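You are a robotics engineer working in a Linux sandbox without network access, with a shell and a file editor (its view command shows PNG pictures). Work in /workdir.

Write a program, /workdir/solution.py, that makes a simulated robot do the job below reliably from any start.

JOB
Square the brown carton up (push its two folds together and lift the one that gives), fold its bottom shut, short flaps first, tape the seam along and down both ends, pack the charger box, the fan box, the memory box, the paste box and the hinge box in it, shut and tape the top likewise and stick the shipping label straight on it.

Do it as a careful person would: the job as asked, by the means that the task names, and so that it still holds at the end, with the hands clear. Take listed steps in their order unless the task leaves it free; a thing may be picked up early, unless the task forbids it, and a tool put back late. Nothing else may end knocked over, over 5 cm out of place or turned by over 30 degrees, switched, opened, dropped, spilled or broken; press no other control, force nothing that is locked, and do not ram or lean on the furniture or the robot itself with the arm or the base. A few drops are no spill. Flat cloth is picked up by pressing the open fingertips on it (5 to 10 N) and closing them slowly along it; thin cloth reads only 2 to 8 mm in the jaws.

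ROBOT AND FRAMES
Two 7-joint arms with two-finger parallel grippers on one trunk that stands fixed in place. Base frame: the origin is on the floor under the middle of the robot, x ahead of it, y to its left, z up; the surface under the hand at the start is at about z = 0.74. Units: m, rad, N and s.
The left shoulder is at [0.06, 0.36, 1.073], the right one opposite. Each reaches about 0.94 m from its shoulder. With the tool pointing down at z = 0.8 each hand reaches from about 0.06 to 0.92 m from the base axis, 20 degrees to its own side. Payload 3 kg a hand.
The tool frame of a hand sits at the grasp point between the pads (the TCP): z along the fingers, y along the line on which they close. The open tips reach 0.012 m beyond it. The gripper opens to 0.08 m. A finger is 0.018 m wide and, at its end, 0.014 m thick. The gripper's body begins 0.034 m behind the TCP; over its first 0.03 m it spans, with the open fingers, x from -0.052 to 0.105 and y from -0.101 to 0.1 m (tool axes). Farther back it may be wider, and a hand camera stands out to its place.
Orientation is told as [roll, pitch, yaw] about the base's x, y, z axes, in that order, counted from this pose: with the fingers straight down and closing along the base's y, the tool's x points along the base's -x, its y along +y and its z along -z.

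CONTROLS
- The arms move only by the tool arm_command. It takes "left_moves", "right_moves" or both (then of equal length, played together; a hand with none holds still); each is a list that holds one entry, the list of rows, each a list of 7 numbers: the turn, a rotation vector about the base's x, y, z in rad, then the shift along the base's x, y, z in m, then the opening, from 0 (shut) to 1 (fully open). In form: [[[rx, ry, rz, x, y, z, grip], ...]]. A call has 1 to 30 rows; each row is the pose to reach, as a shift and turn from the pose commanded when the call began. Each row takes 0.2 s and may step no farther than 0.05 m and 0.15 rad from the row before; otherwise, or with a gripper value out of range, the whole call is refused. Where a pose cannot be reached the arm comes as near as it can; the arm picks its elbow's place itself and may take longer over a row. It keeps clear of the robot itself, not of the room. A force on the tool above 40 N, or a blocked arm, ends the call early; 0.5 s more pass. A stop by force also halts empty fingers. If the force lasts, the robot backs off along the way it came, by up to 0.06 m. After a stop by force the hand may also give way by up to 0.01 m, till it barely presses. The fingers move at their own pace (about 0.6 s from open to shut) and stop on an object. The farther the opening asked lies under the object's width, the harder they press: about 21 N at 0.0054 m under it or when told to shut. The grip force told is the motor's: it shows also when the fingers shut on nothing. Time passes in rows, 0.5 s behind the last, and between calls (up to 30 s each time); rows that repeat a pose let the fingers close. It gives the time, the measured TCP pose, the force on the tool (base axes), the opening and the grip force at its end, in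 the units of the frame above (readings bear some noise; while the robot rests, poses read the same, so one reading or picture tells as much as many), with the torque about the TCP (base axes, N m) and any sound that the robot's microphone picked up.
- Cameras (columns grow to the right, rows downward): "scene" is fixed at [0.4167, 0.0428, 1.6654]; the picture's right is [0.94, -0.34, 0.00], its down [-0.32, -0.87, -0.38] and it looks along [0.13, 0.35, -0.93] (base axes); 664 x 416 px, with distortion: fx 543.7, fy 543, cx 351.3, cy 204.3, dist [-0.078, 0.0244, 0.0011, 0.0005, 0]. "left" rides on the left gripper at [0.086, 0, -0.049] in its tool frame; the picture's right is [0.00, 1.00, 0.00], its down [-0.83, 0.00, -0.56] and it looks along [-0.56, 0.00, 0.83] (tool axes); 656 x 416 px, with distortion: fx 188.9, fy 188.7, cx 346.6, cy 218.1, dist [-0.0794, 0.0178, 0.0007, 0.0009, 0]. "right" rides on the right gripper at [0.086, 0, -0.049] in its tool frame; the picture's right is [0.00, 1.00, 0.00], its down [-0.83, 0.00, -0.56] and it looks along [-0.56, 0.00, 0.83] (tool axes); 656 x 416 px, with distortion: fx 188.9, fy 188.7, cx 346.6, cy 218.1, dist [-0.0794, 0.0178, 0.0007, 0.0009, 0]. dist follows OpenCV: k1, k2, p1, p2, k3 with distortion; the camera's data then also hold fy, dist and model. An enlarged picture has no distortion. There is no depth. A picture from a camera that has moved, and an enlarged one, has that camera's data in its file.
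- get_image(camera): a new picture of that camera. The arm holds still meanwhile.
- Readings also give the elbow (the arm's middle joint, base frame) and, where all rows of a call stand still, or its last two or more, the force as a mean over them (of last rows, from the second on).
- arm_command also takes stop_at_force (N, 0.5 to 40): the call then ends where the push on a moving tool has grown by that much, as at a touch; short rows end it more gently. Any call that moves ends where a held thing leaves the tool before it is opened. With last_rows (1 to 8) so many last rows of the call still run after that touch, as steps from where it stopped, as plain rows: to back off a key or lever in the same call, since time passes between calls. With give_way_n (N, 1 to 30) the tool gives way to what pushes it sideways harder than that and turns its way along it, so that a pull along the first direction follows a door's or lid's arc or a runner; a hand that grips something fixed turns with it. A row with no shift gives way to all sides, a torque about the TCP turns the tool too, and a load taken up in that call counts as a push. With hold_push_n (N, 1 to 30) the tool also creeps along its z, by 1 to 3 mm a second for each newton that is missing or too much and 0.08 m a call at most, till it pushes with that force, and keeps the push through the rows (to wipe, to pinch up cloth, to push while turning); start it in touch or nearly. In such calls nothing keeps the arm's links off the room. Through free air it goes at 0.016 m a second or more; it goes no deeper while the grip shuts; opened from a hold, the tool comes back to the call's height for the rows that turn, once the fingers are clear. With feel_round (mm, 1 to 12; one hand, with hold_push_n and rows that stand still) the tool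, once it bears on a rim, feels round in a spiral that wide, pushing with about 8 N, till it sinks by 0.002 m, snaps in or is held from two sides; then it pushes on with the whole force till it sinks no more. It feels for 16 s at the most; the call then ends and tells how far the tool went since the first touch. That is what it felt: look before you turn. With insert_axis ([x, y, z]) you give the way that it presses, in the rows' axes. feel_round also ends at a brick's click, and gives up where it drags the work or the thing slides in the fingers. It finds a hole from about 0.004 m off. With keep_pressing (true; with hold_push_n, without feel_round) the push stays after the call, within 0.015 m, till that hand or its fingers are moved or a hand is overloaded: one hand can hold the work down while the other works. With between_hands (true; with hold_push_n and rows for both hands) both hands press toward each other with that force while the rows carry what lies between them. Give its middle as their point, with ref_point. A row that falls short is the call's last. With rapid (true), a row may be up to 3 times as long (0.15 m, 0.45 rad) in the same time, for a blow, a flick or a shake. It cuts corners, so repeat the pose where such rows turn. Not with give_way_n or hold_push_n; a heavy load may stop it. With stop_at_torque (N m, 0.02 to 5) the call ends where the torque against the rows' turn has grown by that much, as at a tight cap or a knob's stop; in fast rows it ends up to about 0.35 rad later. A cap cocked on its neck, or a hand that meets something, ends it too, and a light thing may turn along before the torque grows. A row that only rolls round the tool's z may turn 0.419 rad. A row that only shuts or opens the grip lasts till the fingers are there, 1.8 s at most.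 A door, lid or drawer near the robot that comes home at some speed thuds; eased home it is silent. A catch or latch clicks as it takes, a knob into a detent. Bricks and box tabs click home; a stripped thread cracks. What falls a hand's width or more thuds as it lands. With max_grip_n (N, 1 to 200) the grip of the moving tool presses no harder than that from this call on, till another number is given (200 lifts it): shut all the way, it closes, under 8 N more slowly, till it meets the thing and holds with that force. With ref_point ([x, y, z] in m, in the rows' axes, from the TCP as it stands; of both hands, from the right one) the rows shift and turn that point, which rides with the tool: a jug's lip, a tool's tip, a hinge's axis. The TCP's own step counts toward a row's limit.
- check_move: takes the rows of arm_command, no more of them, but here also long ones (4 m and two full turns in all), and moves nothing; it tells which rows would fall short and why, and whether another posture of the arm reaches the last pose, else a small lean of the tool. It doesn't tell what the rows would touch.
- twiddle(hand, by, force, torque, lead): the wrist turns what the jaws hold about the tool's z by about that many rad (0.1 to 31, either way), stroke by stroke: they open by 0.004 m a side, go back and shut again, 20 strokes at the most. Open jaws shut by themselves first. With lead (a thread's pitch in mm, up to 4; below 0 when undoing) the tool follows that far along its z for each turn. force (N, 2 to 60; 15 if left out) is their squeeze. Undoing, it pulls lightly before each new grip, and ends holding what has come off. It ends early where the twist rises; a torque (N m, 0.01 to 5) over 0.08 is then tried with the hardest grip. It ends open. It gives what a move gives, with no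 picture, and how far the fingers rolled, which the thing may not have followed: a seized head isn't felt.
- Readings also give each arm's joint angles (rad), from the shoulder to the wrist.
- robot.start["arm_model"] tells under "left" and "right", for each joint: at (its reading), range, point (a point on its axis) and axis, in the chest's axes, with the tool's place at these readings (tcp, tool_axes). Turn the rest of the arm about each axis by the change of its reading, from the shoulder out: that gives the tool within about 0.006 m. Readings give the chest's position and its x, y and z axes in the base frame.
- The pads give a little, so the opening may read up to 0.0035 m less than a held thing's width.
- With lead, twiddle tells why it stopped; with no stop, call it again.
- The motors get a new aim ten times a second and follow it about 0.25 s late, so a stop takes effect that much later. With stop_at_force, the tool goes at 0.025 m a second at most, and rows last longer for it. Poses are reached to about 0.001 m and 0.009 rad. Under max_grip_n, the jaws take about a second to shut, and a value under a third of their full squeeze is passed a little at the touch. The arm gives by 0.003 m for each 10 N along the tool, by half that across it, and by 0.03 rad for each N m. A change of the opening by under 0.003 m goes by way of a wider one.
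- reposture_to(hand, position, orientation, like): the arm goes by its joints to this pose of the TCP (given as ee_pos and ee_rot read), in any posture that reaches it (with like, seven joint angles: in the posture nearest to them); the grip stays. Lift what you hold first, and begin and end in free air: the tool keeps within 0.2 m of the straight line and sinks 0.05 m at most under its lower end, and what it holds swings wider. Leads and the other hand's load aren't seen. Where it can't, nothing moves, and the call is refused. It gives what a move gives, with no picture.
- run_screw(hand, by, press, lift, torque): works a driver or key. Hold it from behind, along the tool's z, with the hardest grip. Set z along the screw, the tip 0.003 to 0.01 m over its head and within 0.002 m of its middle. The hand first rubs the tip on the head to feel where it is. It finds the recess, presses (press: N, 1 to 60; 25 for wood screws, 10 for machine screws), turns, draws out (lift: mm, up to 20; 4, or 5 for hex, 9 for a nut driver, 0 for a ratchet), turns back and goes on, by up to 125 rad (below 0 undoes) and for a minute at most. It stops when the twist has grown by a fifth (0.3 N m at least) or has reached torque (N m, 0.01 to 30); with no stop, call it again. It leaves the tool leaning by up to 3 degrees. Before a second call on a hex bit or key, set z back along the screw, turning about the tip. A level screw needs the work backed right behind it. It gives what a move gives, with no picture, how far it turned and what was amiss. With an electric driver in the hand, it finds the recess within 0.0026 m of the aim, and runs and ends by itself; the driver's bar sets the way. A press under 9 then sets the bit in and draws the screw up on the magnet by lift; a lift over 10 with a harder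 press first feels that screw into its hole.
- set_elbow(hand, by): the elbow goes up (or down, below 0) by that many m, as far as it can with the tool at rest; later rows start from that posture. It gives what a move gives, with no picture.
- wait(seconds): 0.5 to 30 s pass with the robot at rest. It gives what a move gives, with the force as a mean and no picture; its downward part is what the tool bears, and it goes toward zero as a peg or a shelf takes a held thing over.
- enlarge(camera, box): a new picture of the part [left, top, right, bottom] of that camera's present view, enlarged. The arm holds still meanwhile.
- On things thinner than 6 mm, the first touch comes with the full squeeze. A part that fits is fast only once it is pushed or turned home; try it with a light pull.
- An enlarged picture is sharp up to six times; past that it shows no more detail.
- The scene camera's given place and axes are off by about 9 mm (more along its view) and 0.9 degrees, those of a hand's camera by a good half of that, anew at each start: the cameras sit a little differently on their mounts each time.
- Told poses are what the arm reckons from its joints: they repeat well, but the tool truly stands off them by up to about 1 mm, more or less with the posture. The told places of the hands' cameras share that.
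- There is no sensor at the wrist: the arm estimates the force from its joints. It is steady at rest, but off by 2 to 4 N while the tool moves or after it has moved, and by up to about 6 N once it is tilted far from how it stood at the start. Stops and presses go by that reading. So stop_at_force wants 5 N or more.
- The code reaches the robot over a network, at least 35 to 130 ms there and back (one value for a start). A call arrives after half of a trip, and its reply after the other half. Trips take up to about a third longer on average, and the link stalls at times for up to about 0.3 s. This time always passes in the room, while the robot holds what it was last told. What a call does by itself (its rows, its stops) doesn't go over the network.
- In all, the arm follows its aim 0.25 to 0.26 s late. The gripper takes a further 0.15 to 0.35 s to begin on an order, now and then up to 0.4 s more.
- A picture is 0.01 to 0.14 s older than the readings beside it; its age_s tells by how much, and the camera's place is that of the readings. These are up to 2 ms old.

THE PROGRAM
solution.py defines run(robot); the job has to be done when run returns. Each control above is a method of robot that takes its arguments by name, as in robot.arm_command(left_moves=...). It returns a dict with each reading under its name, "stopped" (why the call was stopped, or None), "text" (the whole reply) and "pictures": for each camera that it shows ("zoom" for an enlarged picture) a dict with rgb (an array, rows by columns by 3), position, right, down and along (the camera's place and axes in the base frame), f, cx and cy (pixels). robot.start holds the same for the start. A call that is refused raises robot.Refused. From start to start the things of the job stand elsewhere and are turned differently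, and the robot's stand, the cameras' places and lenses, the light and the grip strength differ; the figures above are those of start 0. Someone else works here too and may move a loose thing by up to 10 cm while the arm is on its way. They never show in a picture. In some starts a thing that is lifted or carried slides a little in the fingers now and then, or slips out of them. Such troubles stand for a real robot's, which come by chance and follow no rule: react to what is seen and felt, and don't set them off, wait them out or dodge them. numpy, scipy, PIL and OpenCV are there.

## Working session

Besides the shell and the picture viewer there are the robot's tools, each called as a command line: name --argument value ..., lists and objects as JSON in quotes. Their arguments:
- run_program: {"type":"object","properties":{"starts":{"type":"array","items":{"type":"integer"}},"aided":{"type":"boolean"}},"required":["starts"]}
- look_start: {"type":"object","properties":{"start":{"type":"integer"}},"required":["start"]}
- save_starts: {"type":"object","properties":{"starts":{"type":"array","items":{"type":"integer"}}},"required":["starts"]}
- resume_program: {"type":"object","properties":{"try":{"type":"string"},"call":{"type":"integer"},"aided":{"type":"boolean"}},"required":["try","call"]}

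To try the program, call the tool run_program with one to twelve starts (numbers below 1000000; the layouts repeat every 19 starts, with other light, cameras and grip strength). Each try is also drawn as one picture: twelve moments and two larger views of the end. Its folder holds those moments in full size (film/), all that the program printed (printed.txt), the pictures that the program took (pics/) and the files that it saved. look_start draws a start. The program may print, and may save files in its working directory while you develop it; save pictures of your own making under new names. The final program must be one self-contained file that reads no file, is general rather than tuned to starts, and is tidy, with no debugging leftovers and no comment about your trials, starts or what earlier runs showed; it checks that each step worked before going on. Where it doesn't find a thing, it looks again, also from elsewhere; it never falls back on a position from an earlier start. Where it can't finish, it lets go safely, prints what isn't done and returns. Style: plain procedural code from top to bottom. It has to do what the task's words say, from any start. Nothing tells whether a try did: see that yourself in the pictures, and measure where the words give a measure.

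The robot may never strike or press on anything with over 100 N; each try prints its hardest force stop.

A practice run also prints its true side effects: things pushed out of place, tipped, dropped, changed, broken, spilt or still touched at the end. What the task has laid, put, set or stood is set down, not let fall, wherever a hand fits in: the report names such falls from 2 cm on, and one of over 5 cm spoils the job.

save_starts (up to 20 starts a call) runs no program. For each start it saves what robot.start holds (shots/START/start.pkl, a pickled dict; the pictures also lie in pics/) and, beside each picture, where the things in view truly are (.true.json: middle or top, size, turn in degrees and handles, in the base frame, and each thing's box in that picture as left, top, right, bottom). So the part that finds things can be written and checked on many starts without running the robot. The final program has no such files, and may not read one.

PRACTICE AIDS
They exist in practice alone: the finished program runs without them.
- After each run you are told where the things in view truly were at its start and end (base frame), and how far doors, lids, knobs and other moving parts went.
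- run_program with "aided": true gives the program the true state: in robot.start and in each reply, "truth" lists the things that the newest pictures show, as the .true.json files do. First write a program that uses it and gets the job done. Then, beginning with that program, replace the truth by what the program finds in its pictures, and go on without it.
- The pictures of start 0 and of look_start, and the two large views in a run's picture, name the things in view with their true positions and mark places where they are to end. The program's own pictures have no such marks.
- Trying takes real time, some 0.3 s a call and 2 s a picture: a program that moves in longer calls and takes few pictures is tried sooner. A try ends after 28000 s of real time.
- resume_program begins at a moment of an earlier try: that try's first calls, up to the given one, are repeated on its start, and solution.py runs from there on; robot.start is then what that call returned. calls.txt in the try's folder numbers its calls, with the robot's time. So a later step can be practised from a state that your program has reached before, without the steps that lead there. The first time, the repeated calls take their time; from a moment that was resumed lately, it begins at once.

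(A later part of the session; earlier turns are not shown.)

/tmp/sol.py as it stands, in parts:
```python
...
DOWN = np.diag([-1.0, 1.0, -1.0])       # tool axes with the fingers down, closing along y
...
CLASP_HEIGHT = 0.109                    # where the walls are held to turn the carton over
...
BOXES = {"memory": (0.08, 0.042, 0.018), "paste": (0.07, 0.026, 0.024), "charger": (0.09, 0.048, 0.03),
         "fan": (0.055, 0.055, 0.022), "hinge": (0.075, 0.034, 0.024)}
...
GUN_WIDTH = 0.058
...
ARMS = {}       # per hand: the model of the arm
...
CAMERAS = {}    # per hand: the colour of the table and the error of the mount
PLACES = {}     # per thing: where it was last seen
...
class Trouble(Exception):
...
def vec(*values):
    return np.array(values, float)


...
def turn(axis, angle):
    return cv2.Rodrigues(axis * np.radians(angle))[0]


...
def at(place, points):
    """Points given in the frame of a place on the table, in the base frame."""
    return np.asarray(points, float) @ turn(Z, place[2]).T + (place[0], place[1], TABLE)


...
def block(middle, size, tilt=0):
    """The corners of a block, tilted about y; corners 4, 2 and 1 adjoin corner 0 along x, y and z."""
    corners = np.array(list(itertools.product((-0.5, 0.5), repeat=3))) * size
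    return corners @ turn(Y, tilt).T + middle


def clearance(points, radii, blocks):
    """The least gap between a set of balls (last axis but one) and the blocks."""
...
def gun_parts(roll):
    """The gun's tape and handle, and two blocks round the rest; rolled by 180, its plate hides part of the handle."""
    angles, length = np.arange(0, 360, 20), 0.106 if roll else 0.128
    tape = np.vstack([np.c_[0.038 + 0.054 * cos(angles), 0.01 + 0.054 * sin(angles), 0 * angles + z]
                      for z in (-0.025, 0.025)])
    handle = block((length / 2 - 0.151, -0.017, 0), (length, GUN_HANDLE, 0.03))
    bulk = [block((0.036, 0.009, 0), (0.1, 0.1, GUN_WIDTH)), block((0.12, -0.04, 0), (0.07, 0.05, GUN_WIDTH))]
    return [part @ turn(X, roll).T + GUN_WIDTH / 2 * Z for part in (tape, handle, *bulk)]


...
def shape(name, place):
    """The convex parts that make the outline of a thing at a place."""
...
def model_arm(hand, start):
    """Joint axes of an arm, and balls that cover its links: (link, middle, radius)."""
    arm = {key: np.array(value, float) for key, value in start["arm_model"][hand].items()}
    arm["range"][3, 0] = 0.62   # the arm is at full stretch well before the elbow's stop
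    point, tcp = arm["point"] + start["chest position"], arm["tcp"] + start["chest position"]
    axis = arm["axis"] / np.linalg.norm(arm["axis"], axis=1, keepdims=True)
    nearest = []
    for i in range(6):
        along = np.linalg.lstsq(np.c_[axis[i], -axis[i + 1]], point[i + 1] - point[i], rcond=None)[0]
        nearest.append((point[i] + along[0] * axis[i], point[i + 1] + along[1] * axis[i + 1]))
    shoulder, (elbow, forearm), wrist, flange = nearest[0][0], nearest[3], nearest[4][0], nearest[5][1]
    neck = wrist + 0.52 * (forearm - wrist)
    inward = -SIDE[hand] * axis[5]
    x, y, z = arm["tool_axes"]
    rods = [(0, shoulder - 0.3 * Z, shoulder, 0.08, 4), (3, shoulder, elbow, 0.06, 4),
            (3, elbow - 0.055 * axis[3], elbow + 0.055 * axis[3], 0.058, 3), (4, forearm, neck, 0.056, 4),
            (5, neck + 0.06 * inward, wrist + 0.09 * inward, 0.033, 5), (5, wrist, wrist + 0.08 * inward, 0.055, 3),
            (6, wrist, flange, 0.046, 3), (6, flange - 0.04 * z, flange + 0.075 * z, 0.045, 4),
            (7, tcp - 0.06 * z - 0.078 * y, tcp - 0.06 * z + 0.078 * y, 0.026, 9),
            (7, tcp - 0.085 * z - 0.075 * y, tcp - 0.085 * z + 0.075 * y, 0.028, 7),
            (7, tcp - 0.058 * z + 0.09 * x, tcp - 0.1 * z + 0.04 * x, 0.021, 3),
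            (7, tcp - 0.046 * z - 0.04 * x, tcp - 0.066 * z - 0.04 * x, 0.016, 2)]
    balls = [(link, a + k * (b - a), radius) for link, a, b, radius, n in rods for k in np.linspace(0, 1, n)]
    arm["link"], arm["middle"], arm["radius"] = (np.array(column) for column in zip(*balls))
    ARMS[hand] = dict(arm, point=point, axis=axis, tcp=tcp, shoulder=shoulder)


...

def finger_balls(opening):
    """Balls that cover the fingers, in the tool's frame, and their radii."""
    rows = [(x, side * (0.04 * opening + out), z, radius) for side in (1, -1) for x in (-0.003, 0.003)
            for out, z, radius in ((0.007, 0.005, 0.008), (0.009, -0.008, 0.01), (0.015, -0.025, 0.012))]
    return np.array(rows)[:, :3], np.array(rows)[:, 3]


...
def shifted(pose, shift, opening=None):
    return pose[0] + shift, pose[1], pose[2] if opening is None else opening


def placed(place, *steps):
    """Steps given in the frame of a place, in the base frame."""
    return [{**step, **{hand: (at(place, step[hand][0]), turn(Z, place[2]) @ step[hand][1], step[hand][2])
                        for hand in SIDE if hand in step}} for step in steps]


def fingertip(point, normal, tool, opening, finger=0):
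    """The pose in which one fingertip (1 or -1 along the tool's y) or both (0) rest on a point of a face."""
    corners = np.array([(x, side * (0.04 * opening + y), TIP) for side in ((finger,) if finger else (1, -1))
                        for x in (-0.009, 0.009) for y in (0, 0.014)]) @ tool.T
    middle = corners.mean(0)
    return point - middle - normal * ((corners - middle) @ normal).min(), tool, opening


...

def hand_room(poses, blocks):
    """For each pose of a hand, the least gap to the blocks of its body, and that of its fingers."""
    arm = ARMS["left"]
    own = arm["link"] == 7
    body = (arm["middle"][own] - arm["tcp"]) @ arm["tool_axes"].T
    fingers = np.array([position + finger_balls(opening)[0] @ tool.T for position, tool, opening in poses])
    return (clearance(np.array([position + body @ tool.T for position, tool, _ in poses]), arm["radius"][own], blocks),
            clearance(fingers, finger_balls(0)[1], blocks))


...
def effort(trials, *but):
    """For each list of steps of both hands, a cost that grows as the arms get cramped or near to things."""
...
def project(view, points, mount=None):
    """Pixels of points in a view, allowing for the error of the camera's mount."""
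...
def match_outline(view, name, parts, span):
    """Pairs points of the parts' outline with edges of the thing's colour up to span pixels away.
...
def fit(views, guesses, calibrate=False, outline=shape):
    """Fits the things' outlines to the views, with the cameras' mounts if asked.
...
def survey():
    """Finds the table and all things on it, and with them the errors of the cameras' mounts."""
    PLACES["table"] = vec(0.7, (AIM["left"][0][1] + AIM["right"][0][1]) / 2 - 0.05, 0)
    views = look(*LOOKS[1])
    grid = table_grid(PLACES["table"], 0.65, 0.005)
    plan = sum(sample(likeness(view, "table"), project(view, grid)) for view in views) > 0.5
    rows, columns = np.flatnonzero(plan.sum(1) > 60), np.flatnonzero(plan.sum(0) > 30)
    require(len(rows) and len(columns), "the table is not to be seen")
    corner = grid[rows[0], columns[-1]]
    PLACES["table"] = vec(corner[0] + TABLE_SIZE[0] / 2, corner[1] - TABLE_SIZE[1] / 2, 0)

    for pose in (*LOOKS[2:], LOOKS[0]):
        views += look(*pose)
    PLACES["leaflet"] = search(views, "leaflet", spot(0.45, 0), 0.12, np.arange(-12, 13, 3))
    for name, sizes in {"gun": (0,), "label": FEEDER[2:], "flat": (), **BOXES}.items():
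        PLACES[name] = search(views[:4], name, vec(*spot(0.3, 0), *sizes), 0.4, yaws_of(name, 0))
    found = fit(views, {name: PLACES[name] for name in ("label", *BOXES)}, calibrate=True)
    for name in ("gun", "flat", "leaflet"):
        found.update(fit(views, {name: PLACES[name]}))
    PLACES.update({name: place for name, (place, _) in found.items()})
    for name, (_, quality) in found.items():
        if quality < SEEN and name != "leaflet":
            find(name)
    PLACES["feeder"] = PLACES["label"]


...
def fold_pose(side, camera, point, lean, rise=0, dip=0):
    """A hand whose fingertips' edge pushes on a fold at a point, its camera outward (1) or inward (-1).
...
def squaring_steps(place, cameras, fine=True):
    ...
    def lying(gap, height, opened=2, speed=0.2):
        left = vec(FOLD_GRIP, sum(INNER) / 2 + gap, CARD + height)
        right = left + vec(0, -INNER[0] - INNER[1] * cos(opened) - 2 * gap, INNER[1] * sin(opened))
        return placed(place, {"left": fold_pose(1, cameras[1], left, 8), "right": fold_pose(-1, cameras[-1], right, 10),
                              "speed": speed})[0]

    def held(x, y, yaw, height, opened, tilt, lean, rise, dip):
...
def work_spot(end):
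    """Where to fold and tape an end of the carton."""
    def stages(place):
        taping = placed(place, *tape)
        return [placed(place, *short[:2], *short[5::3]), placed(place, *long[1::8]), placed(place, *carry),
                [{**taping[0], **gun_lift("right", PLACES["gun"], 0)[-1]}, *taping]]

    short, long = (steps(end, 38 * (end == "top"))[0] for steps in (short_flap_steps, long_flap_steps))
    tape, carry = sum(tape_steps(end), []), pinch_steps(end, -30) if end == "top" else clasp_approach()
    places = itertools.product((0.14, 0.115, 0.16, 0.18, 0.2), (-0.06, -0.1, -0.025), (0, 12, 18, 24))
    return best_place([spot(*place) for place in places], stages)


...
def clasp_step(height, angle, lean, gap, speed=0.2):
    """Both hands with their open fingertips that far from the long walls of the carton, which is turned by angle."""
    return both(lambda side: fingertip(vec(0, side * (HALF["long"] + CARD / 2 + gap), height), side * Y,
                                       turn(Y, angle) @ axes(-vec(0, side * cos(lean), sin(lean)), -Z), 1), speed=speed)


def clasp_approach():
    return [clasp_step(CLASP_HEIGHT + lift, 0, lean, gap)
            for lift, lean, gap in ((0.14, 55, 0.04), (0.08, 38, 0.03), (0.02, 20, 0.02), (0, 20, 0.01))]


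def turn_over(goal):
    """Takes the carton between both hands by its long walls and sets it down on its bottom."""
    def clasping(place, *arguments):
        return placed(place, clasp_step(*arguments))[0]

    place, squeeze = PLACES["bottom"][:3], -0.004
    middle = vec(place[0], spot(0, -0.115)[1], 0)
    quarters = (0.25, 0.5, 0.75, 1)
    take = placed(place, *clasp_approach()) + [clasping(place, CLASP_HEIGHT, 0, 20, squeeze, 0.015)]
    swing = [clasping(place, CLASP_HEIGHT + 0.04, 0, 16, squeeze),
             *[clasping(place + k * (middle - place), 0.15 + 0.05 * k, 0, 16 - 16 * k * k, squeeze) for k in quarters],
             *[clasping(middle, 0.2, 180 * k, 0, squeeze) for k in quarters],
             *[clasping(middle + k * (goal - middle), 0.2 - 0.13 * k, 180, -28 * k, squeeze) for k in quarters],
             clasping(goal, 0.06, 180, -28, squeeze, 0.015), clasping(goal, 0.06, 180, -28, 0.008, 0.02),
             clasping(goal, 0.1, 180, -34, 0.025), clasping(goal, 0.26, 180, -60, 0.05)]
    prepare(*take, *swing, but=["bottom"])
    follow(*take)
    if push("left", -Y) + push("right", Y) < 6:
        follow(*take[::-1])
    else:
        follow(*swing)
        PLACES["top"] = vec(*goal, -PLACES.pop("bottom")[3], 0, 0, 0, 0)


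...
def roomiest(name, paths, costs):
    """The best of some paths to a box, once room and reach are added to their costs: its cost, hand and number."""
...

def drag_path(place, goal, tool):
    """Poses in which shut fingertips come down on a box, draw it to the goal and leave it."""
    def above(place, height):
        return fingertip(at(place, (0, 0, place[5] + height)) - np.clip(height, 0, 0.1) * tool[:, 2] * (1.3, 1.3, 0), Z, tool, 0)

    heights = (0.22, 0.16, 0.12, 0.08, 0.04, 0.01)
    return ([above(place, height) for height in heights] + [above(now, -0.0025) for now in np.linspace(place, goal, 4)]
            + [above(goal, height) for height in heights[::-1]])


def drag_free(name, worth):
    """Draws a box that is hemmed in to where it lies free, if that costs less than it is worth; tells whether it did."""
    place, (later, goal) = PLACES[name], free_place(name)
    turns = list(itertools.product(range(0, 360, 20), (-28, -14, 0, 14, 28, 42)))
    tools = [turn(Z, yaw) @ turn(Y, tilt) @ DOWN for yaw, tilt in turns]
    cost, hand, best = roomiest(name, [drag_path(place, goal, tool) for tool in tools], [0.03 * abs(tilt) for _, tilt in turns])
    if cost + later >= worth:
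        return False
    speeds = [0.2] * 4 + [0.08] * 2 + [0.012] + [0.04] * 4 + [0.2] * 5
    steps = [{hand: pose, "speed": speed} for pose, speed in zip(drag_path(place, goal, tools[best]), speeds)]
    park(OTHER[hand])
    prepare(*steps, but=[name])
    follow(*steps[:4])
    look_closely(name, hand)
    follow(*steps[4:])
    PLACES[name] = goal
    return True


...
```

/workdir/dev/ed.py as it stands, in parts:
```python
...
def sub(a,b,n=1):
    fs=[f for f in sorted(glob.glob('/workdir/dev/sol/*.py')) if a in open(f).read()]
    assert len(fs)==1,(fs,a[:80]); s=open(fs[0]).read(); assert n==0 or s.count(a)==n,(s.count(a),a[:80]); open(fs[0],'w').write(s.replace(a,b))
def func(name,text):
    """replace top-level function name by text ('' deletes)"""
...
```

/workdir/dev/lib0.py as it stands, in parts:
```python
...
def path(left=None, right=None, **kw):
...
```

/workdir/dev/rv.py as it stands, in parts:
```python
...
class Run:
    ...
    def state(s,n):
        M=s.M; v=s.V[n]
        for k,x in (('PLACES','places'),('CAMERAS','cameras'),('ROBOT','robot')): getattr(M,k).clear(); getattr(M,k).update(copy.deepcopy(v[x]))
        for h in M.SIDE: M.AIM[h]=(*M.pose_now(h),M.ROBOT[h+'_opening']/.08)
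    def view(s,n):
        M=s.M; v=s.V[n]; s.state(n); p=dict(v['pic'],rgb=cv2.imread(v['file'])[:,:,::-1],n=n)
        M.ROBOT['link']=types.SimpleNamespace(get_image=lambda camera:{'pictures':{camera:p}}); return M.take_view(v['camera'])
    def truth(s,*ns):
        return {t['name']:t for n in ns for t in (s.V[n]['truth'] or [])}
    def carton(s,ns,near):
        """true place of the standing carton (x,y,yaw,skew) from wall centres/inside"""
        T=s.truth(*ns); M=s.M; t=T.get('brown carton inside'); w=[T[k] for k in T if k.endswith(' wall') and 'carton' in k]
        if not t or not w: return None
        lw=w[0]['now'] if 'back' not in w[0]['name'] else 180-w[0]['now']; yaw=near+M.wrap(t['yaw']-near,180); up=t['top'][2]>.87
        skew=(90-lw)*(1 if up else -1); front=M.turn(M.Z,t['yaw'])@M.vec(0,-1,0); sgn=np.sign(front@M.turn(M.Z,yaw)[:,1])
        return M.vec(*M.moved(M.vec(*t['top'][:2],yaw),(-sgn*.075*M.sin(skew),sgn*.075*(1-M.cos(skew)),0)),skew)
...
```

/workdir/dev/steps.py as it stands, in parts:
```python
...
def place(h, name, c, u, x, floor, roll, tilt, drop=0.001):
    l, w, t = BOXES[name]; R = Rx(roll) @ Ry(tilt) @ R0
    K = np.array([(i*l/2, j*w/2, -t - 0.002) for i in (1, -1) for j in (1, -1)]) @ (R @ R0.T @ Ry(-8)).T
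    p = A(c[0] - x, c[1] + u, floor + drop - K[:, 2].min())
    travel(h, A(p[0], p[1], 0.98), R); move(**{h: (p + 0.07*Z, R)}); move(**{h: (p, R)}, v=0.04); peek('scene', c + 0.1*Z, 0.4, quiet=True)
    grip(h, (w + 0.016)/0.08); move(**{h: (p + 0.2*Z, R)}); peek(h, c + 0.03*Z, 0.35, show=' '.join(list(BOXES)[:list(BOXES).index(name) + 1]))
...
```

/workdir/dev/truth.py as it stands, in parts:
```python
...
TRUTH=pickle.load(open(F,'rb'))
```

View /tmp/m.png

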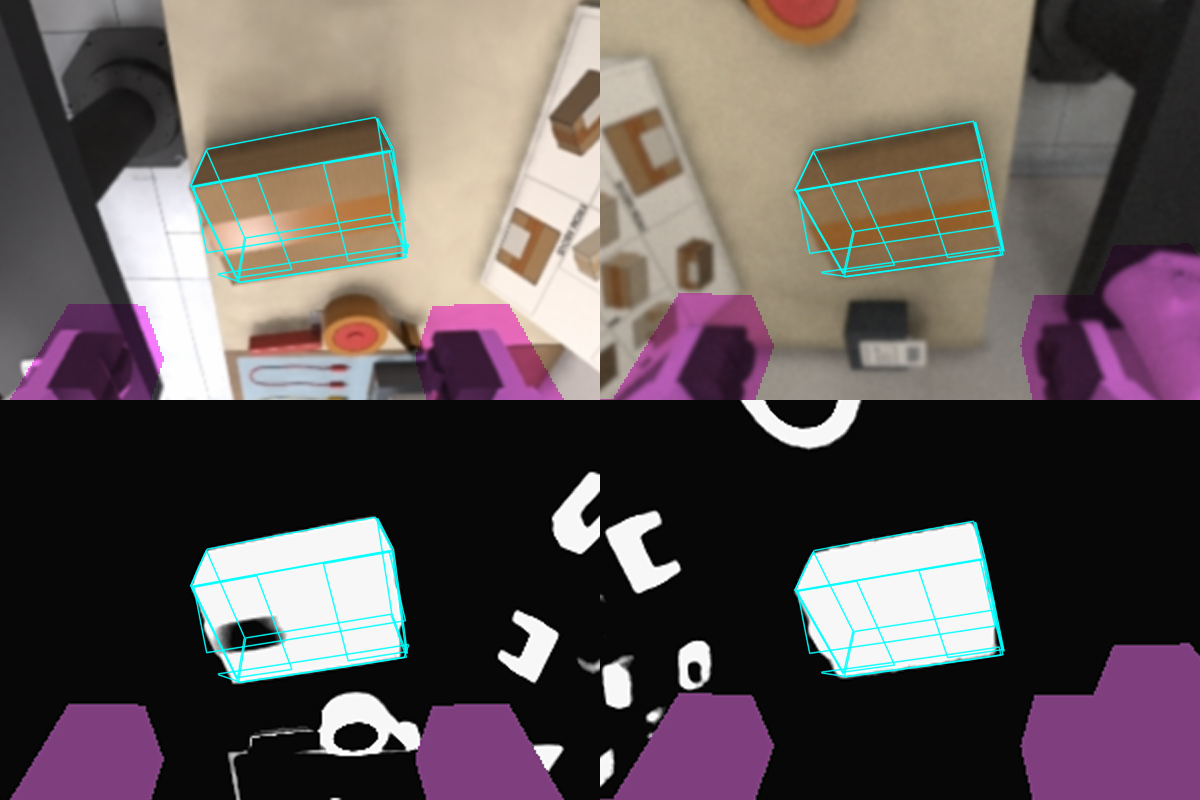

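```bash
cd /workdir && grep -h -m1 "fit label" runs/05[056]*/log.txt runs/047*/log.txt | cut -c9-80 | paste - - ; cat > /tmp/a.py <<'E'
import sys; sys.path.insert(0,'/workdir/dev')
from rv import *
r=Run('056_start39'); M=r.M
ns=[n for n in r.V if 'survey' in r.V[n]['where']]; print(ns)
views=[r.view(n) for n in ns]; n0=[n for n in r.V if n>ns[-1]][0]; r.state(n0)
for nm in M.BOXES: print(nm,{tuple(r.truth(n)[nm+' box']['centre']) for n in ns if nm+' box' in r.truth(n)})
for v in views: print(v['hand'],[ '%.1f'%np.median(np.abs(((M.project(v,w@np.vstack(M.shape(nm,M.PLACES[nm])))-f)*no).sum(1))) if len(w) else '-' for nm in ('label',*M.BOXES) for w,no,f,s in [M.match_outline(v,nm,M.shape(nm,M.PLACES[nm]),8)]], v.get('age_s'))
for k in range(3):
    f=M.fit(views,{n:M.PLACES[n] for n in ('label',*M.BOXES)},calibrate=True); M.PLACES.update({n:p for n,(p,q) in f.items()}); print([round(q,2) for p,q in f.values()],[c['mount']*(1000,1000,1000,1,1,1) for c in M.CAMERAS.values()])
E
python3 /tmp/a.py; sed -n 1,22p runs/056_start39/log.txt | cut -c1-170
```

```text
label q65 memory q99 paste q82 charger q79 fan q94 hinge q86 (cpu 4.5)	label q65 memory q97 paste q82 charger q89 fan q93 hinge q81 (cpu 5.5)
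label q74 memory q95 paste q77 charger q85 fan q83 hinge q82 (cpu 5.6)	label q83 memory q92 paste q67 charger q78 fan q92 hinge q87 (cpu 4.4)
label q80 memory q94 paste q72 charger q87 fan q87 hinge q79 (cpu 4.0)	label q74 memory q98 paste q89 charger q98 fan q97 hinge q81 (cpu 4.0)
label q67 memory q85 paste q76 charger q88 fan q83 hinge q70 (cpu 4.5)	label q58 memory q91 paste q72 charger q90 fan q81 hinge q82 (cpu 4.7)
label q81 memory q99 paste q91 charger q94 fan q95 hinge q84 (cpu 4.8)	label q78 memory q98 paste q90 charger q93 fan q91 hinge q89 (cpu 4.8)
label q67 memory q97 paste q88 charger q73 fan q93 hinge q76 (cpu 5.4)	label q71 memory q99 paste q87 charger q93 fan q94 hinge q87 (cpu 4.7)
label q82 memory q94 paste q77 charger q76 fan q82 hinge q80 (cpu 5.1)	label q74 memory q90 paste q75 charger q78 fan q80 hinge q82 (cpu 6.0)
label q86 memory q100 paste q85 charger q83 fan q95 hinge q85 (cpu 4.9)	label q74 memory q95 paste q77 charger q83 fan q87 hinge q87 (cpu 5.6)
label q86 memory q93 paste q79 charger q89 fan q90 hinge q81 (cpu 4.9)	label q61 memory q99 paste q83 charger q89 fan q95 hinge q89 (cpu 5.8)
label q57 memory q67 paste q47 charger q66 fan q69 hinge q52 (cpu 6.1)	label q85 memory q99 paste q92 charger q91 fan q93 hinge q86 (cpu 6.7)
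label q68 memory q98 paste q83 charger q77 fan q94 hinge q87 (cpu 6.1)	label q84 memory q100 paste q91 charger q96 fan q92 hinge q91 (cpu 5.4)
label q69 memory q95 paste q83 charger q93 fan q90 hinge q77 (cpu 6.0)	label q71 memory q96 paste q86 charger q96 fan q94 hinge q86 (cpu 5.1)
label q78 memory q83 paste q69 charger q90 fan q87 hinge q60 (cpu 5.0)	label q88 memory q93 paste q75 charger q93 fan q94 hinge q84 (cpu 3.8)
label q82 memory q97 paste q81 charger q75 fan q86 hinge q90 (cpu 4.1)	label q71 memory q94 paste q78 charger q57 fan q81 hinge q83 (cpu 4.5)
[4, 5, 9, 10, 14, 15, 19, 20]
memory {(0.698, 0.135, 0.749)}
paste {(0.659, 0.029, 0.752)}
charger {(0.722, 0.395, 0.755)}
fan {(0.698, 0.235, 0.751)}
hinge {(0.731, -0.008, 0.752)}
left ['0.8', '0.5', '0.6', '1.1', '1.2', '0.8'] 0.017
right ['4.9', '1.0', '1.5', '1.8', '-', '1.7'] 0.028
left ['0.8', '0.4', '-', '0.4', '1.2', '2.1'] 0.014
right ['6.4', '1.2', '2.3', '-', '0.2', '1.2'] 0.049
left ['0.5', '0.2', '1.7', '1.2', '0.5', '0.7'] 0.046
right ['2.4', '1.7', '0.8', '3.3', '1.8', '2.4'] 0.048
left ['0.7', '0.7', '0.9', '0.8', '0.7', '0.5'] 0.032
right ['0.4', '3.0', '2.8', '3.1', '2.5', '1.7'] 0.034
[np.float64(0.73), np.float64(0.98), np.float64(0.84), np.float64(0.83), np.float64(0.96), np.float64(0.92)] [array([ 4.167,  0.121,  1.987,  0.578,  0.53 , -0.053]), array([10.139, -7.921, -1.524, -0.221,  0.494,  0.056])]
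[np.float64(0.86), np.float64(0.99), np.float64(0.85), np.float64(0.9), np.float64(0.98), np.float64(0.92)] [array([ 4.029,  0.484,  2.621,  0.635,  0.546, -0.081]), array([ 8.149, -6.263, -2.06 , -0.016,  0.873,  0.052])]
[np.float64(0.87), np.float64(0.99), np.float64(0.85), np.float64(0.89), np.float64(0.98), np.float64(0.92)] [array([ 3.953,  0.558,  2.697,  0.648,  0.555, -0.087]), array([ 7.979, -5.672, -2.153,  0.053,  0.899,  0.047])]
JOB 0 _w () at call 0
#1 t2 rp prepare:14<look:3<survey:3 r q(0.5,-0.1,0.0,2.0,0.1,1.4,0.5) dq0.06
#2 t3 rp prepare:14<look:3<survey:3 l q(0.1,-0.3,0.0,2.3,0.0,1.5,0.1) dq0.00
#3 t4 mv prepare:16<look:3<survey:3 |l e(-0,0,-0) F(1,1,-1) o79.9 |r e(0,0,-0) F(-1,-2,-0) o79.9
#6 t6 rp prepare:14<look:3<survey:12 r q(0.5,0.5,0.0,1.4,-0.0,1.8,-0.0) dq0.03
#7 t8 rp prepare:14<look:3<survey:12 l q(0.2,0.2,-0.0,1.7,-0.2,1.7,-0.3) dq0.00
#8 t8 mv prepare:16<look:3<survey:12 |l e(0,-0,0) F(2,0,-2) o79.9 |r e(0,0,0) F(0,-2,-2) o79.9
#11 t12 rp prepare:14<look:3<survey:12 l q(0.0,0.0,0.1,1.9,-0.0,1.2,-2.7) dq0.07
#12 t16 rp prepare:14<look:3<survey:12 r q(0.4,0.2,0.0,1.7,-0.0,1.3,-2.4) dq0.01
#13 t17 mv prepare:16<look:3<survey:12 |l e(0,-0,-0) F(-1,-1,-2) o79.9 |r e(0,-0,0) F(0,-1,0) o79.9
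#16 t20 rp prepare:14<look:3<survey:12 l q(0.1,-0.4,-0.0,2.3,-0.0,1.2,-1.4) dq0.01
#17 t22 rp prepare:14<look:3<survey:12 r q(0.5,-0.2,0.0,2.1,-0.0,1.2,-1.0) dq0.01
#18 t23 mv prepare:16<look:3<survey:12 |l e(-0,-0,0) F(0,-1,-1) o79.9 |r e(-0,0,0) F(-1,0,1) o79.9
    fit label q57 memory q67 paste q47 charger q66 fan q69 hinge q52 (cpu 6.1)
    fit gun q71 (cpu 0.3)
    fit flat q75 (cpu 0.3)
    fit leaflet q55 (cpu 0.2)
    survey 
      table (0.7050,0.1411,0.0)
      leaflet (0.8036,0.1423,0.1) ERR(3,2) 0.1
      gun (0.5538,-0.1634,10.6,0.0) ERR(2,-2) 0.6
      label (0.5209,0.4408,0.4) ERR(-2,1) 0.4
```

```bash
cd /workdir/dev && cat ed.py | head -20; python3 - <<'E'
from ed import *
sub('''    found = fit(views, {name: PLACES[name] for name in ("label", *BOXES)}, calibrate=True)
    for name in ("gun", "flat", "leaflet"):
        found.update(fit(views, {name: PLACES[name]}))
    PLACES.update({name: place for name, (place, _) in found.items()})
''','''    found = {}
    for names in [("label", *BOXES)] * 3 + [("gun",), ("flat",), ("leaflet",)]:
        found.update(fit(views, {name: PLACES[name] for name in names}, calibrate=len(names) > 1))
        PLACES.update({name: place for name, (place, _) in found.items()})
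''')
sub('''            (7, tcp - 0.058 * z + 0.09 * x, tcp - 0.1 * z + 0.04 * x, 0.021, 3),
''','''            (7, tcp - 0.058 * z + 0.09 * x - 0.009 * y, tcp - 0.058 * z + 0.09 * x + 0.009 * y, 0.021, 2),
            (7, tcp - 0.079 * z + 0.065 * x, tcp - 0.1 * z + 0.04 * x, 0.021, 2),
''')
sub('''"""The gun's tape and handle, and two blocks round the rest;''','''"""The gun's tape and handle, and blocks round the rest;''')
sub('''    bulk = [block((0.036, 0.009, 0), (0.1, 0.1, GUN_WIDTH)), block((0.12, -0.04, 0), (0.07, 0.05, GUN_WIDTH))]
    return [part @ turn(X, roll).T + GUN_WIDTH / 2 * Z for part in (tape, handle, *bulk)]
''','''    reel = [block(0, (0.108, 0.045, GUN_WIDTH)) @ turn(Z, angle) + (0.038, 0.01, 0) for angle in (0, 45, 90, 135)]
    nose = block((0.12, -0.04, 0), (0.07, 0.05, GUN_WIDTH))
    return [part @ turn(X, roll).T + GUN_WIDTH / 2 * Z for part in (tape, handle, nose, *reel)]
''')
sub('''        return placed(place, {"left": fold_pose(1, cameras[1], left, 8), "right": fold_pose(-1, cameras[-1], right, 10),
                              "speed": speed})[0]
''','''        lean = 8 if gap < 0 else 2
        return placed(place, {"left": fold_pose(1, cameras[1], left, lean),
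                              "right": fold_pose(-1, cameras[-1], right, lean + 2), "speed": speed})[0]
''')
E
cat > /tmp/cal.py <<'E'
import sys; sys.path.insert(0,'/workdir/dev')
from rv import *
from multiprocessing import Pool
def one(d):
    r=Run(os.path.basename(d)); M=r.M
    ns=[n for n in r.V if 'survey' in r.V[n]['where']][:8]
    views=[r.view(n) for n in ns]; n0=[n for n in r.V if n>ns[-1]][0]
    n2=[n for n in r.V if 'look:4<find' in r.V[n]['where'] and 'top' in r.V[n]['places'] and abs(r.V[n]['places']['top'][2]-90)<5][2:4]
    v2=[r.view(n) for n in n2]; g2=M.PLACES.get('top'); t2=r.carton(n2,90) if n2 else None
    r.state(n0); T=r.truth(*ns); out=[]
    for k in range(3):
        e=[np.linalg.norm(M.PLACES[n][:2]-T[n+' box']['centre'][:2]) for n in M.BOXES if n+' box' in T]
        c=np.linalg.norm(M.fit(v2,{'top':g2})['top'][0][:2]-t2[:2]) if t2 is not None else np.nan
        out.append((np.mean(e)*1000,c*1000))
        if k<2: f=M.fit(views,{n:M.PLACES[n] for n in ('label',*M.BOXES)},calibrate=True); M.PLACES.update({n:p for n,(p,q) in f.items()})
    return np.array(out).T
if __name__=='__main__':
    with Pool(2) as P: R=np.array(P.map(one,sorted(glob.glob('/workdir/runs/05[056]*')),1))
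    print(np.nanmean(R,0),np.nanmax(R,0))
E
time python3 /tmp/cal.py
```

```text
import glob
def sub(a,b,n=1):
    fs=[f for f in sorted(glob.glob('/workdir/dev/sol/*.py')) if a in open(f).read()]
    assert len(fs)==1,(fs,a[:80]); s=open(fs[0]).read(); assert n==0 or s.count(a)==n,(s.count(a),a[:80]); open(fs[0],'w').write(s.replace(a,b))
def func(name,text):
    """replace top-level function name by text ('' deletes)"""
    import re
    for f in sorted(glob.glob('/workdir/dev/sol/*.py')):
        s=open(f).read(); m=re.search(r'^def %s\(.*?(?=\n\n\n|\n\Z)'%name,s,re.S|re.M)
        if m:
            t=text.strip('\n'); open(f,'w').write(s[:m.start()]+t+s[m.end():] if t else s[:m.start()].rstrip('\n')+s[m.end():]); return
    raise KeyError(name)
[[1.453 1.331 1.35 ]
 [2.438 2.273 2.256]] [[2.51  2.409 2.395]
 [4.706 3.786 3.774]]
real	2m36.705s
user	4m52.599s
sys	0m5.693s
```

```bash
cd /workdir/dev && python3 - <<'E'
from ed import *
func('clasp_approach','''def clasp_approach(lean=20):
    return [clasp_step(CLASP_HEIGHT + lift, 0, slope, gap)
            for lift, slope, gap in ((0.14, 55, 0.04), (0.08, 28 + lean / 2, 0.03), (0.02, lean, 0.02), (0, lean, 0.01))]''')
sub('''    quarters = (0.25, 0.5, 0.75, 1)
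    take = placed(place, *clasp_approach()) + [clasping(place, CLASP_HEIGHT, 0, 20, squeeze, 0.015)]
    swing = [clasping(place, CLASP_HEIGHT + 0.04, 0, 16, squeeze),
''','''    quarters, leans = (0.25, 0.5, 0.75, 1), vec(20, 30, 40)
    lean = leans[np.argmin(effort([placed(place, *clasp_approach(lean)) for lean in leans], "bottom") + leans / 15)]
    take = placed(place, *clasp_approach(lean)) + [clasping(place, CLASP_HEIGHT, 0, lean, squeeze, 0.015)]
    swing = [clasping(place, CLASP_HEIGHT + 0.05, 0, 16, squeeze),
''')
func('drag_path','''def drag_path(place, goal, tool, point):
    """Poses in which shut fingertips come down on a point of a box's top, draw it to the goal and leave it."""
    heights = (0.22, 0.16, 0.12, 0.08, 0.04, 0.01)
    lifts = [height * Z - min(height, 0.1) * tool[:, 2] * (1.3, 1.3, 0) for height in heights]
    way, touching = vec(*(goal - place)[:2], 0), fingertip(at(place, place[3:] * (*point, 1)), Z, tool, 0)
    shifts = [*lifts, *np.linspace(0, way, 4) - 0.0025 * Z, *way + lifts[::-1]]
    return [shifted(touching, shift) for shift in shifts]''')
sub('''    turns = list(itertools.product(range(0, 360, 20), (-28, -14, 0, 14, 28, 42)))
    tools = [turn(Z, yaw) @ turn(Y, tilt) @ DOWN for yaw, tilt in turns]
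    cost, hand, best = roomiest(name, [drag_path(place, goal, tool) for tool in tools], [0.03 * abs(tilt) for _, tilt in turns])
''','''    ways = list(itertools.product(range(0, 360, 20), (-28, -14, 0, 14, 28, 42), (0, -20, 20),
                                  ((0, 0), *itertools.product((-0.25, 0.25), (-0.15, 0.15)))))
    paths = [drag_path(place, goal, turn(Z, yaw) @ turn(Y, tilt) @ turn(X, roll) @ DOWN, point)
             for yaw, tilt, roll, point in ways]
    cost, hand, best = roomiest(name, paths, [0.03 * abs(tilt) + 0.06 * abs(roll) + 1.5 * any(point)
                                              for _, tilt, roll, point in ways])
''')
sub('zip(drag_path(place, goal, tools[best]), speeds)','zip(paths[best], speeds)')
func('hand_room','''def hand_room(poses, blocks):
    """For each pose of a hand, the least gap to the blocks of its body, and that of its fingers."""
    arm = ARMS["left"]
    own = arm["link"] == 7
    positions, tools, openings = (np.array(column) for column in zip(*poses))
    body, (fingers, radii) = (arm["middle"][own] - arm["tcp"]) @ arm["tool_axes"].T, finger_balls(openings)
    return (clearance(positions[:, None] + body @ tools.transpose(0, 2, 1), arm["radius"][own], blocks),
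            clearance(positions[:, None] + fingers @ tools.transpose(0, 2, 1), radii, blocks))''')
func('finger_balls','''def finger_balls(openings):
    """For each opening, balls that cover the fingers, in the tool's frame; and their radii."""
    balls = np.array([(x, side * out, z, radius) for side in (1, -1) for x in (-0.003, 0.003)
                      for out, z, radius in ((0.007, 0.005, 0.008), (0.009, -0.008, 0.01), (0.015, -0.025, 0.012))])
    return balls[:, :3] + np.multiply.outer(openings, 0.04 * Y * np.sign(balls[:, :3])), balls[:, 3]''')
E
cat dry2.py | cut -c1-250
```

```text
"""dry run of dev/sol on layouts with stubbed perception: dry2.py 0,1,2 [v] [jobs substring]"""
import os; os.environ['OMP_NUM_THREADS']='1'; os.environ['OPENBLAS_NUM_THREADS']='1'
import sys,glob,pickle,time,inspect,traceback; sys.path.insert(0,'/workdir/dev')
import numpy as np, warnings; warnings.simplefilter('ignore')
from truth import TRUTH
from multiprocessing import Pool
np.set_printoptions(precision=2,suppress=True,linewidth=220)
def source(): return ''.join(open(f).read() for f in sorted(glob.glob('/workdir/dev/sol/*.py')))
def load():
    import types; M=types.ModuleType('sol'); open('/tmp/sol.py','w').write(source()); exec(compile(source(),'/tmp/sol.py','exec'),M.__dict__); M.cv2.setNumThreads(1); return M
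LOW=('call','follow','prepare','travel','set_grip','<listcomp>','<lambda>','run')
class Fake:
    class Refused(Exception): pass
    def __init__(s,M,layout,verbose):
        s.M=M; s.start=pickle.load(open('/workdir/shots/%d/start.pkl'%layout,'rb')); s.verbose=verbose; s.t=0; s.n=0; s.W={}; s.out=[]
        s.q={h:np.array([s.start[h+'_joint angles']],float) for h in M.SIDE}; s.cmd={h:(np.array(s.start[h+'_ee_pos']),M.DOWN) for h in M.SIDE}; s.g={h:1. for h in M.SIDE}
    def where(s):
        f=sys._getframe(); st=[]
        while f:
            if f.f_code.co_filename=='/tmp/sol.py' and f.f_code.co_name not in LOW: st.append((f.f_code.co_name,f.f_locals,f.f_lineno))
            f=f.f_back
        return st
    def reply(s):
        M=s.M; r={'stopped':None,'time_s':s.t,'heard':'rip, snap' if not s.verbose else 'rip'}; st=s.where(); fn=st[0][0] if st else ''
        for h in s.q:
            p,R=s.cmd[h]; o=s.g[h]*.08
            if o==0: o={'move_carton':.003,**{k:.022 for k in ('take_gun','run_tape','stick_on_wall','lay_gun','tape_shut','turn_gun_over')}}.get(fn,M.PLACES[st[0][1]['name']][4] if fn in('pick','put_in') and st[0][1]['name'] in M.PLACES else 0)
            r.update({h+'_ee_pos':list(p),h+'_ee_rot':list(M.Rotation.from_matrix(R@M.DOWN).as_euler('xyz')),h+'_joint angles':list(s.q[h][0]),h+'_force':[0,8*M.SIDE[h],0],h+'_opening':o})
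        return r
    def check(s,tag=''):
        M=s.M; st=s.where(); key=(st[0][0]+':'+str(st[0][1].get('end',st[0][1].get('name',st[0][1].get('kind',''))))[:3]) if st else '-'
        if s.verbose: key+=':%d'%st[0][2]
        W=s.W.setdefault(key+tag,{})
        def put(k,v,lim):
            if v<lim and v<W.get(k,9): W[k]=v
        B={h:M.arm_balls(h,s.q[h])[0] for h in s.q}
        for h in B:
            a=M.ARMS[h]; m=np.minimum(s.q[h][0]-a['range'][:,0],a['range'][:,1]-s.q[h][0]); put(h[0]+'.q%d'%(m.argmin()+1),m.min(),.08)
            if 'table' not in M.PLACES: continue
            fixed=M.obstacles(*[n for n in M.PLACES if n!='table']); obs={'table':fixed[:1],'wall':fixed[1:2],'equip':fixed[2:]}
            for n in M.PLACES:
                if n not in('table','label','packing') and not (n=='gun' and s.g['right']==0 and h=='right' and any(x[0]=='tape_shut' for x in st)) and not(st and n==st[0][1].get('name')): obs[n]=M.obstacles(*[k for k in M.PLACES if k!=n])
            for n,b in obs.items():
                for part,sel in (('arm',(a['link']>0)&(a['link']<7)),('hand',a['link']==7)):
                    if part=='hand' and n in M.HINGE and not key.startswith(('pick','put_in','take_gun','look','park','lay_gun','take_label')) and not tag: continue
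                    if n in('flat',*M.HINGE) and key.startswith(('stand_up','turn_over','move_c','draw_flat','push_f')) and not tag: continue
                    put('%s.%s/%s'%(h[0],part,n),float(M.clearance(B[h][sel],a['radius'][sel],b)),.012 if part=='arm' else .006)
            far,near=a['link']>=5,a['link']==0; put(h[0]+'.self',M.ball_gap(B[h][far],a['radius'][far],B[h][near],a['radius'][near]),.03)
        put('arms',M.ball_gap(B['left'],M.ARMS['left']['radius'],B['right'],M.ARMS['right']['radius']),.03)
    def arm_command(s,left_moves=None,right_moves=None,**kw):
        M=s.M; Rot=M.Rotation; s.n+=1; mv={h:np.array(m[0]) for h,m in (('left',left_moves),('right',right_moves)) if m}; base=dict(s.cmd)
        for h,m in mv.items():
            d=np.diff(np.vstack([np.zeros(6),m[:,:6]]),axis=0); Rs=Rot.from_rotvec(np.vstack([np.zeros(3),m[:,:3]]))
            assert not(len(m)>30 or np.linalg.norm(d[:,3:],axis=1).max()>.05 or (Rs[1:]*Rs[:-1].inv()).magnitude().max()>.15 or m[:,6].min()<0 or m[:,6].max()>1),'rows'
        N=len(next(iter(mv.values())))
        for i in range(N):
            for h,m in mv.items():
                p=base[h][0]+m[i,3:6]; R=Rot.from_rotvec(m[i,:3]).as_matrix()@base[h][1]; s.g[h]=m[i,6]
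                s.q[h],e=M.solve_joints(h,s.q[h],p,R,4); s.cmd[h]=(p,R)
                if e[0]>0.003: W=s.W.setdefault('<'.join(x[0] for x in s.where()[:2])+str(s.where()[0][1].get('end',''))+' SHORT',{}); W[h]=max(W.get(h,0),e[0])
            if (N-1-i)%3==0: s.check()
            s.t+=.2
        s.t+=.7; return s.reply()
    def reposture_to(s,hand,position,orientation,like):
        M=s.M; s.n+=1; R=M.Rotation.from_euler('xyz',orientation).as_matrix()@M.DOWN; p=np.array(position); q0=s.q[hand]
        q,e=M.solve_joints(hand,np.array([like]),p,R,20)
        for k in np.linspace(0,1,8)[1:]: s.q[hand]=q0+(q-q0)*k; s.check('~')
        if s.verbose: s.out.append('   %s %s q %s'%(s.where()[0][0],hand,q[0]))
        s.cmd[hand]=(p,R); s.t+=1+abs(q-q0).max(); return s.reply()
    def wait(s,seconds): s.n+=1; s.t+=seconds; return s.reply()
def truth_places(M,layout):
    T=TRUTH[layout]; v=M.vec; P={'table':v(T['gun'][0]+.148,T['gun'][1]+.301,0)}
    P['leaflet']=M.moved(v(*T['leaflet']),(-.0965,0,0)) if 'leaflet' in T else P['table']+(.105,0,0)
    P.update(gun=v(*T['gun'],0),label=v(*T['label'],.075),feeder=v(*T['label'],.075),flat=v(*T['flat']))
    for n in M.BOXES: P[n]=v(*T[n],*M.BOXES[n])
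    return P
def one(layout):
    M=load(); R=Fake(M,layout,'v' in sys.argv[2:]); t=time.time()
    def survey():
        M.PLACES.update(truth_places(M,layout))
        for pose in M.LOOKS[1:]+M.LOOKS[:1]: M.look(*pose)
    M.survey=survey; M.take_view=lambda *a,**k:None; M.locate=lambda *a,**k:True; M.shows=lambda *a,**k:0; M.print=lambda *a:R.out.append(str(a[0])[:150])
    exec(open('/workdir/dev/dry_stubs.py').read(),M.__dict__)
    try: M.run(R)
    except SystemError: pass
    except Exception: R.out.append(traceback.format_exc()[-900:])
    o=['  %s: %s'%(k,' '.join('%s %.0f'%(n,v*1000) for n,v in W.items())) for k,W in R.W.items() if W and not any(x in k for x in os.environ.get('HIDE','@').split(','))]
    return '\n'.join(['== %d: %d calls, %.0f s sim, cpu %.0f'%(layout,R.n,R.t,time.time()-t)]+o+[x for x in R.out if 'The carton is packed' not in x])
if __name__=='__main__':
    L=range(19) if sys.argv[1]=='all' else [int(x) for x in sys.argv[1].split(',')]
    with Pool(2) as P: print('\n'.join(P.map(one,L,1)))
```

```bash
cd /workdir/dev && cat dry_stubs.py | cut -c1-220; python3 - <<'E'
from truth import TRUTH
import numpy as np
np.set_printoptions(precision=3,suppress=True,linewidth=200)
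for L in range(19):
    T=TRUTH[L]; o=np.array([T['gun'][0]+.148-.35,T['gun'][1]+.301,0]); f=lambda k:'(%d,%d,%d)'%tuple((np.array(T[k])-o)*(1000,1000,1))
    print(L,'edge %.2f %.2f'%tuple(o[:2]),'flat',f('flat'),'label',f('label'),'minbox x',int(1000*min(T[n][0]-o[0] for n in ('memory','paste','fan','hinge','charger'))),end=' | ' if L%2==0 else '\n')
E
```

```text
_bp=best_place; _ps=plan_squaring; _pl=plan_label; _pp=plan_pick; _o=[]
def _rel(p): return '(%.3f,%.3f,%d)'%tuple(p-spot(0,0))
def best_place(*a): p=_bp(*a); _o.append(_rel(p)); return p
def plan_squaring(): p=_ps(); _o.append(_rel(p[0])+'%+d%+d'%tuple(p[1].values())); return p
def pick(n,h,g,_p=pick): _o.append("%s:%s%d,%d"%(n[0],h[0],*g[:2])); return _p(n,h,g)
def drag_free(n,w,_d=drag_free): r=_d(n,w); _o.append("DRAG"+n[0]+"-+"[r]); return r
def plan_label(): p=_pl(); print('  '+' '.join(_o[:5])); print('  '+' '.join(_o[5:])+' '+str(p)); return p
def feel_slide(end): follow(*placed(PLACES[end],tape_steps(end)[2][0])); return 0
def fit(views,guesses,*a,**k): return {n:(g,1) for n,g in guesses.items()}
import os as _os
if _os.environ.get('STOP'):
    def _stop(*a): print('  '+' '.join(_o)); raise SystemError
    globals()[_os.environ['STOP']]=_stop
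_route=route
def route(hand,goal):
    import sys as _s
    w=_route(hand,goal); st=np.linspace(joints_now(hand),goal[None],17,axis=1); c0=way_costs(hand,st)[0]
    if c0>=.5 and _os.environ.get('ROUTE'):
        f=_s._getframe(); n=[]
        while f and len(n)<5: n.append(f.f_code.co_name); f=f.f_back
        print('  route %s %s %.1f -> %.1f bow %.2f sink %.3f stray %.2f'%(hand[0],n[3:],c0,way_costs(hand,w[None])[0],np.linalg.norm(w[8]-st[0,8]),*swerve(tool_poses(hand,st[0])[0])))
    return w
_lab=[0]
def shows(v,name,*a):
    if name!='label': return 0
    _lab[0]+=1; return _lab[0]%2
def let_go(): raise SystemError
0 edge 0.35 0.24 flat (156,15,4) label (70,290,15) minbox x 315 | 1 edge 0.35 0.14 flat (162,0,0) label (172,300,0) minbox x 308
2 edge 0.35 0.14 flat (165,-18,-16) label (135,296,-25) minbox x 326 | 3 edge 0.40 0.14 flat (146,-25,-9) label (127,285,-13) minbox x 320
4 edge 0.40 0.14 flat (163,0,0) label (172,300,0) minbox x 318 | 5 edge 0.25 0.19 flat (131,-30,13) label (160,265,-2) minbox x 301
6 edge 0.35 0.14 flat (136,-48,-21) label (99,292,-9) minbox x 310 | 7 edge 0.35 0.14 flat (202,-40,13) label (65,280,-10) minbox x 277
8 edge 0.35 0.14 flat (129,-10,-6) label (200,302,-13) minbox x 310 | 9 edge 0.35 0.19 flat (157,22,-12) label (190,303,-6) minbox x 333
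10 edge 0.35 0.14 flat (140,-9,15) label (87,307,4) minbox x 303 | 11 edge 0.40 0.19 flat (115,-16,-4) label (186,316,-14) minbox x 315
12 edge 0.30 0.19 flat (127,-23,-2) label (125,268,6) minbox x 309 | 13 edge 0.35 0.14 flat (154,-46,21) label (129,319,-2) minbox x 316
14 edge 0.35 0.19 flat (162,0,0) label (172,300,0) minbox x 347 | 15 edge 0.35 0.14 flat (137,-62,-22) label (179,266,6) minbox x 292
16 edge 0.30 0.19 flat (162,0,0) label (172,300,0) minbox x 332 | 17 edge 0.45 0.14 flat (180,5,3) label (145,288,0) minbox x 317
18 edge 0.35 0.14 flat (126,-40,0) label (157,310,2) minbox x 294 | 
```

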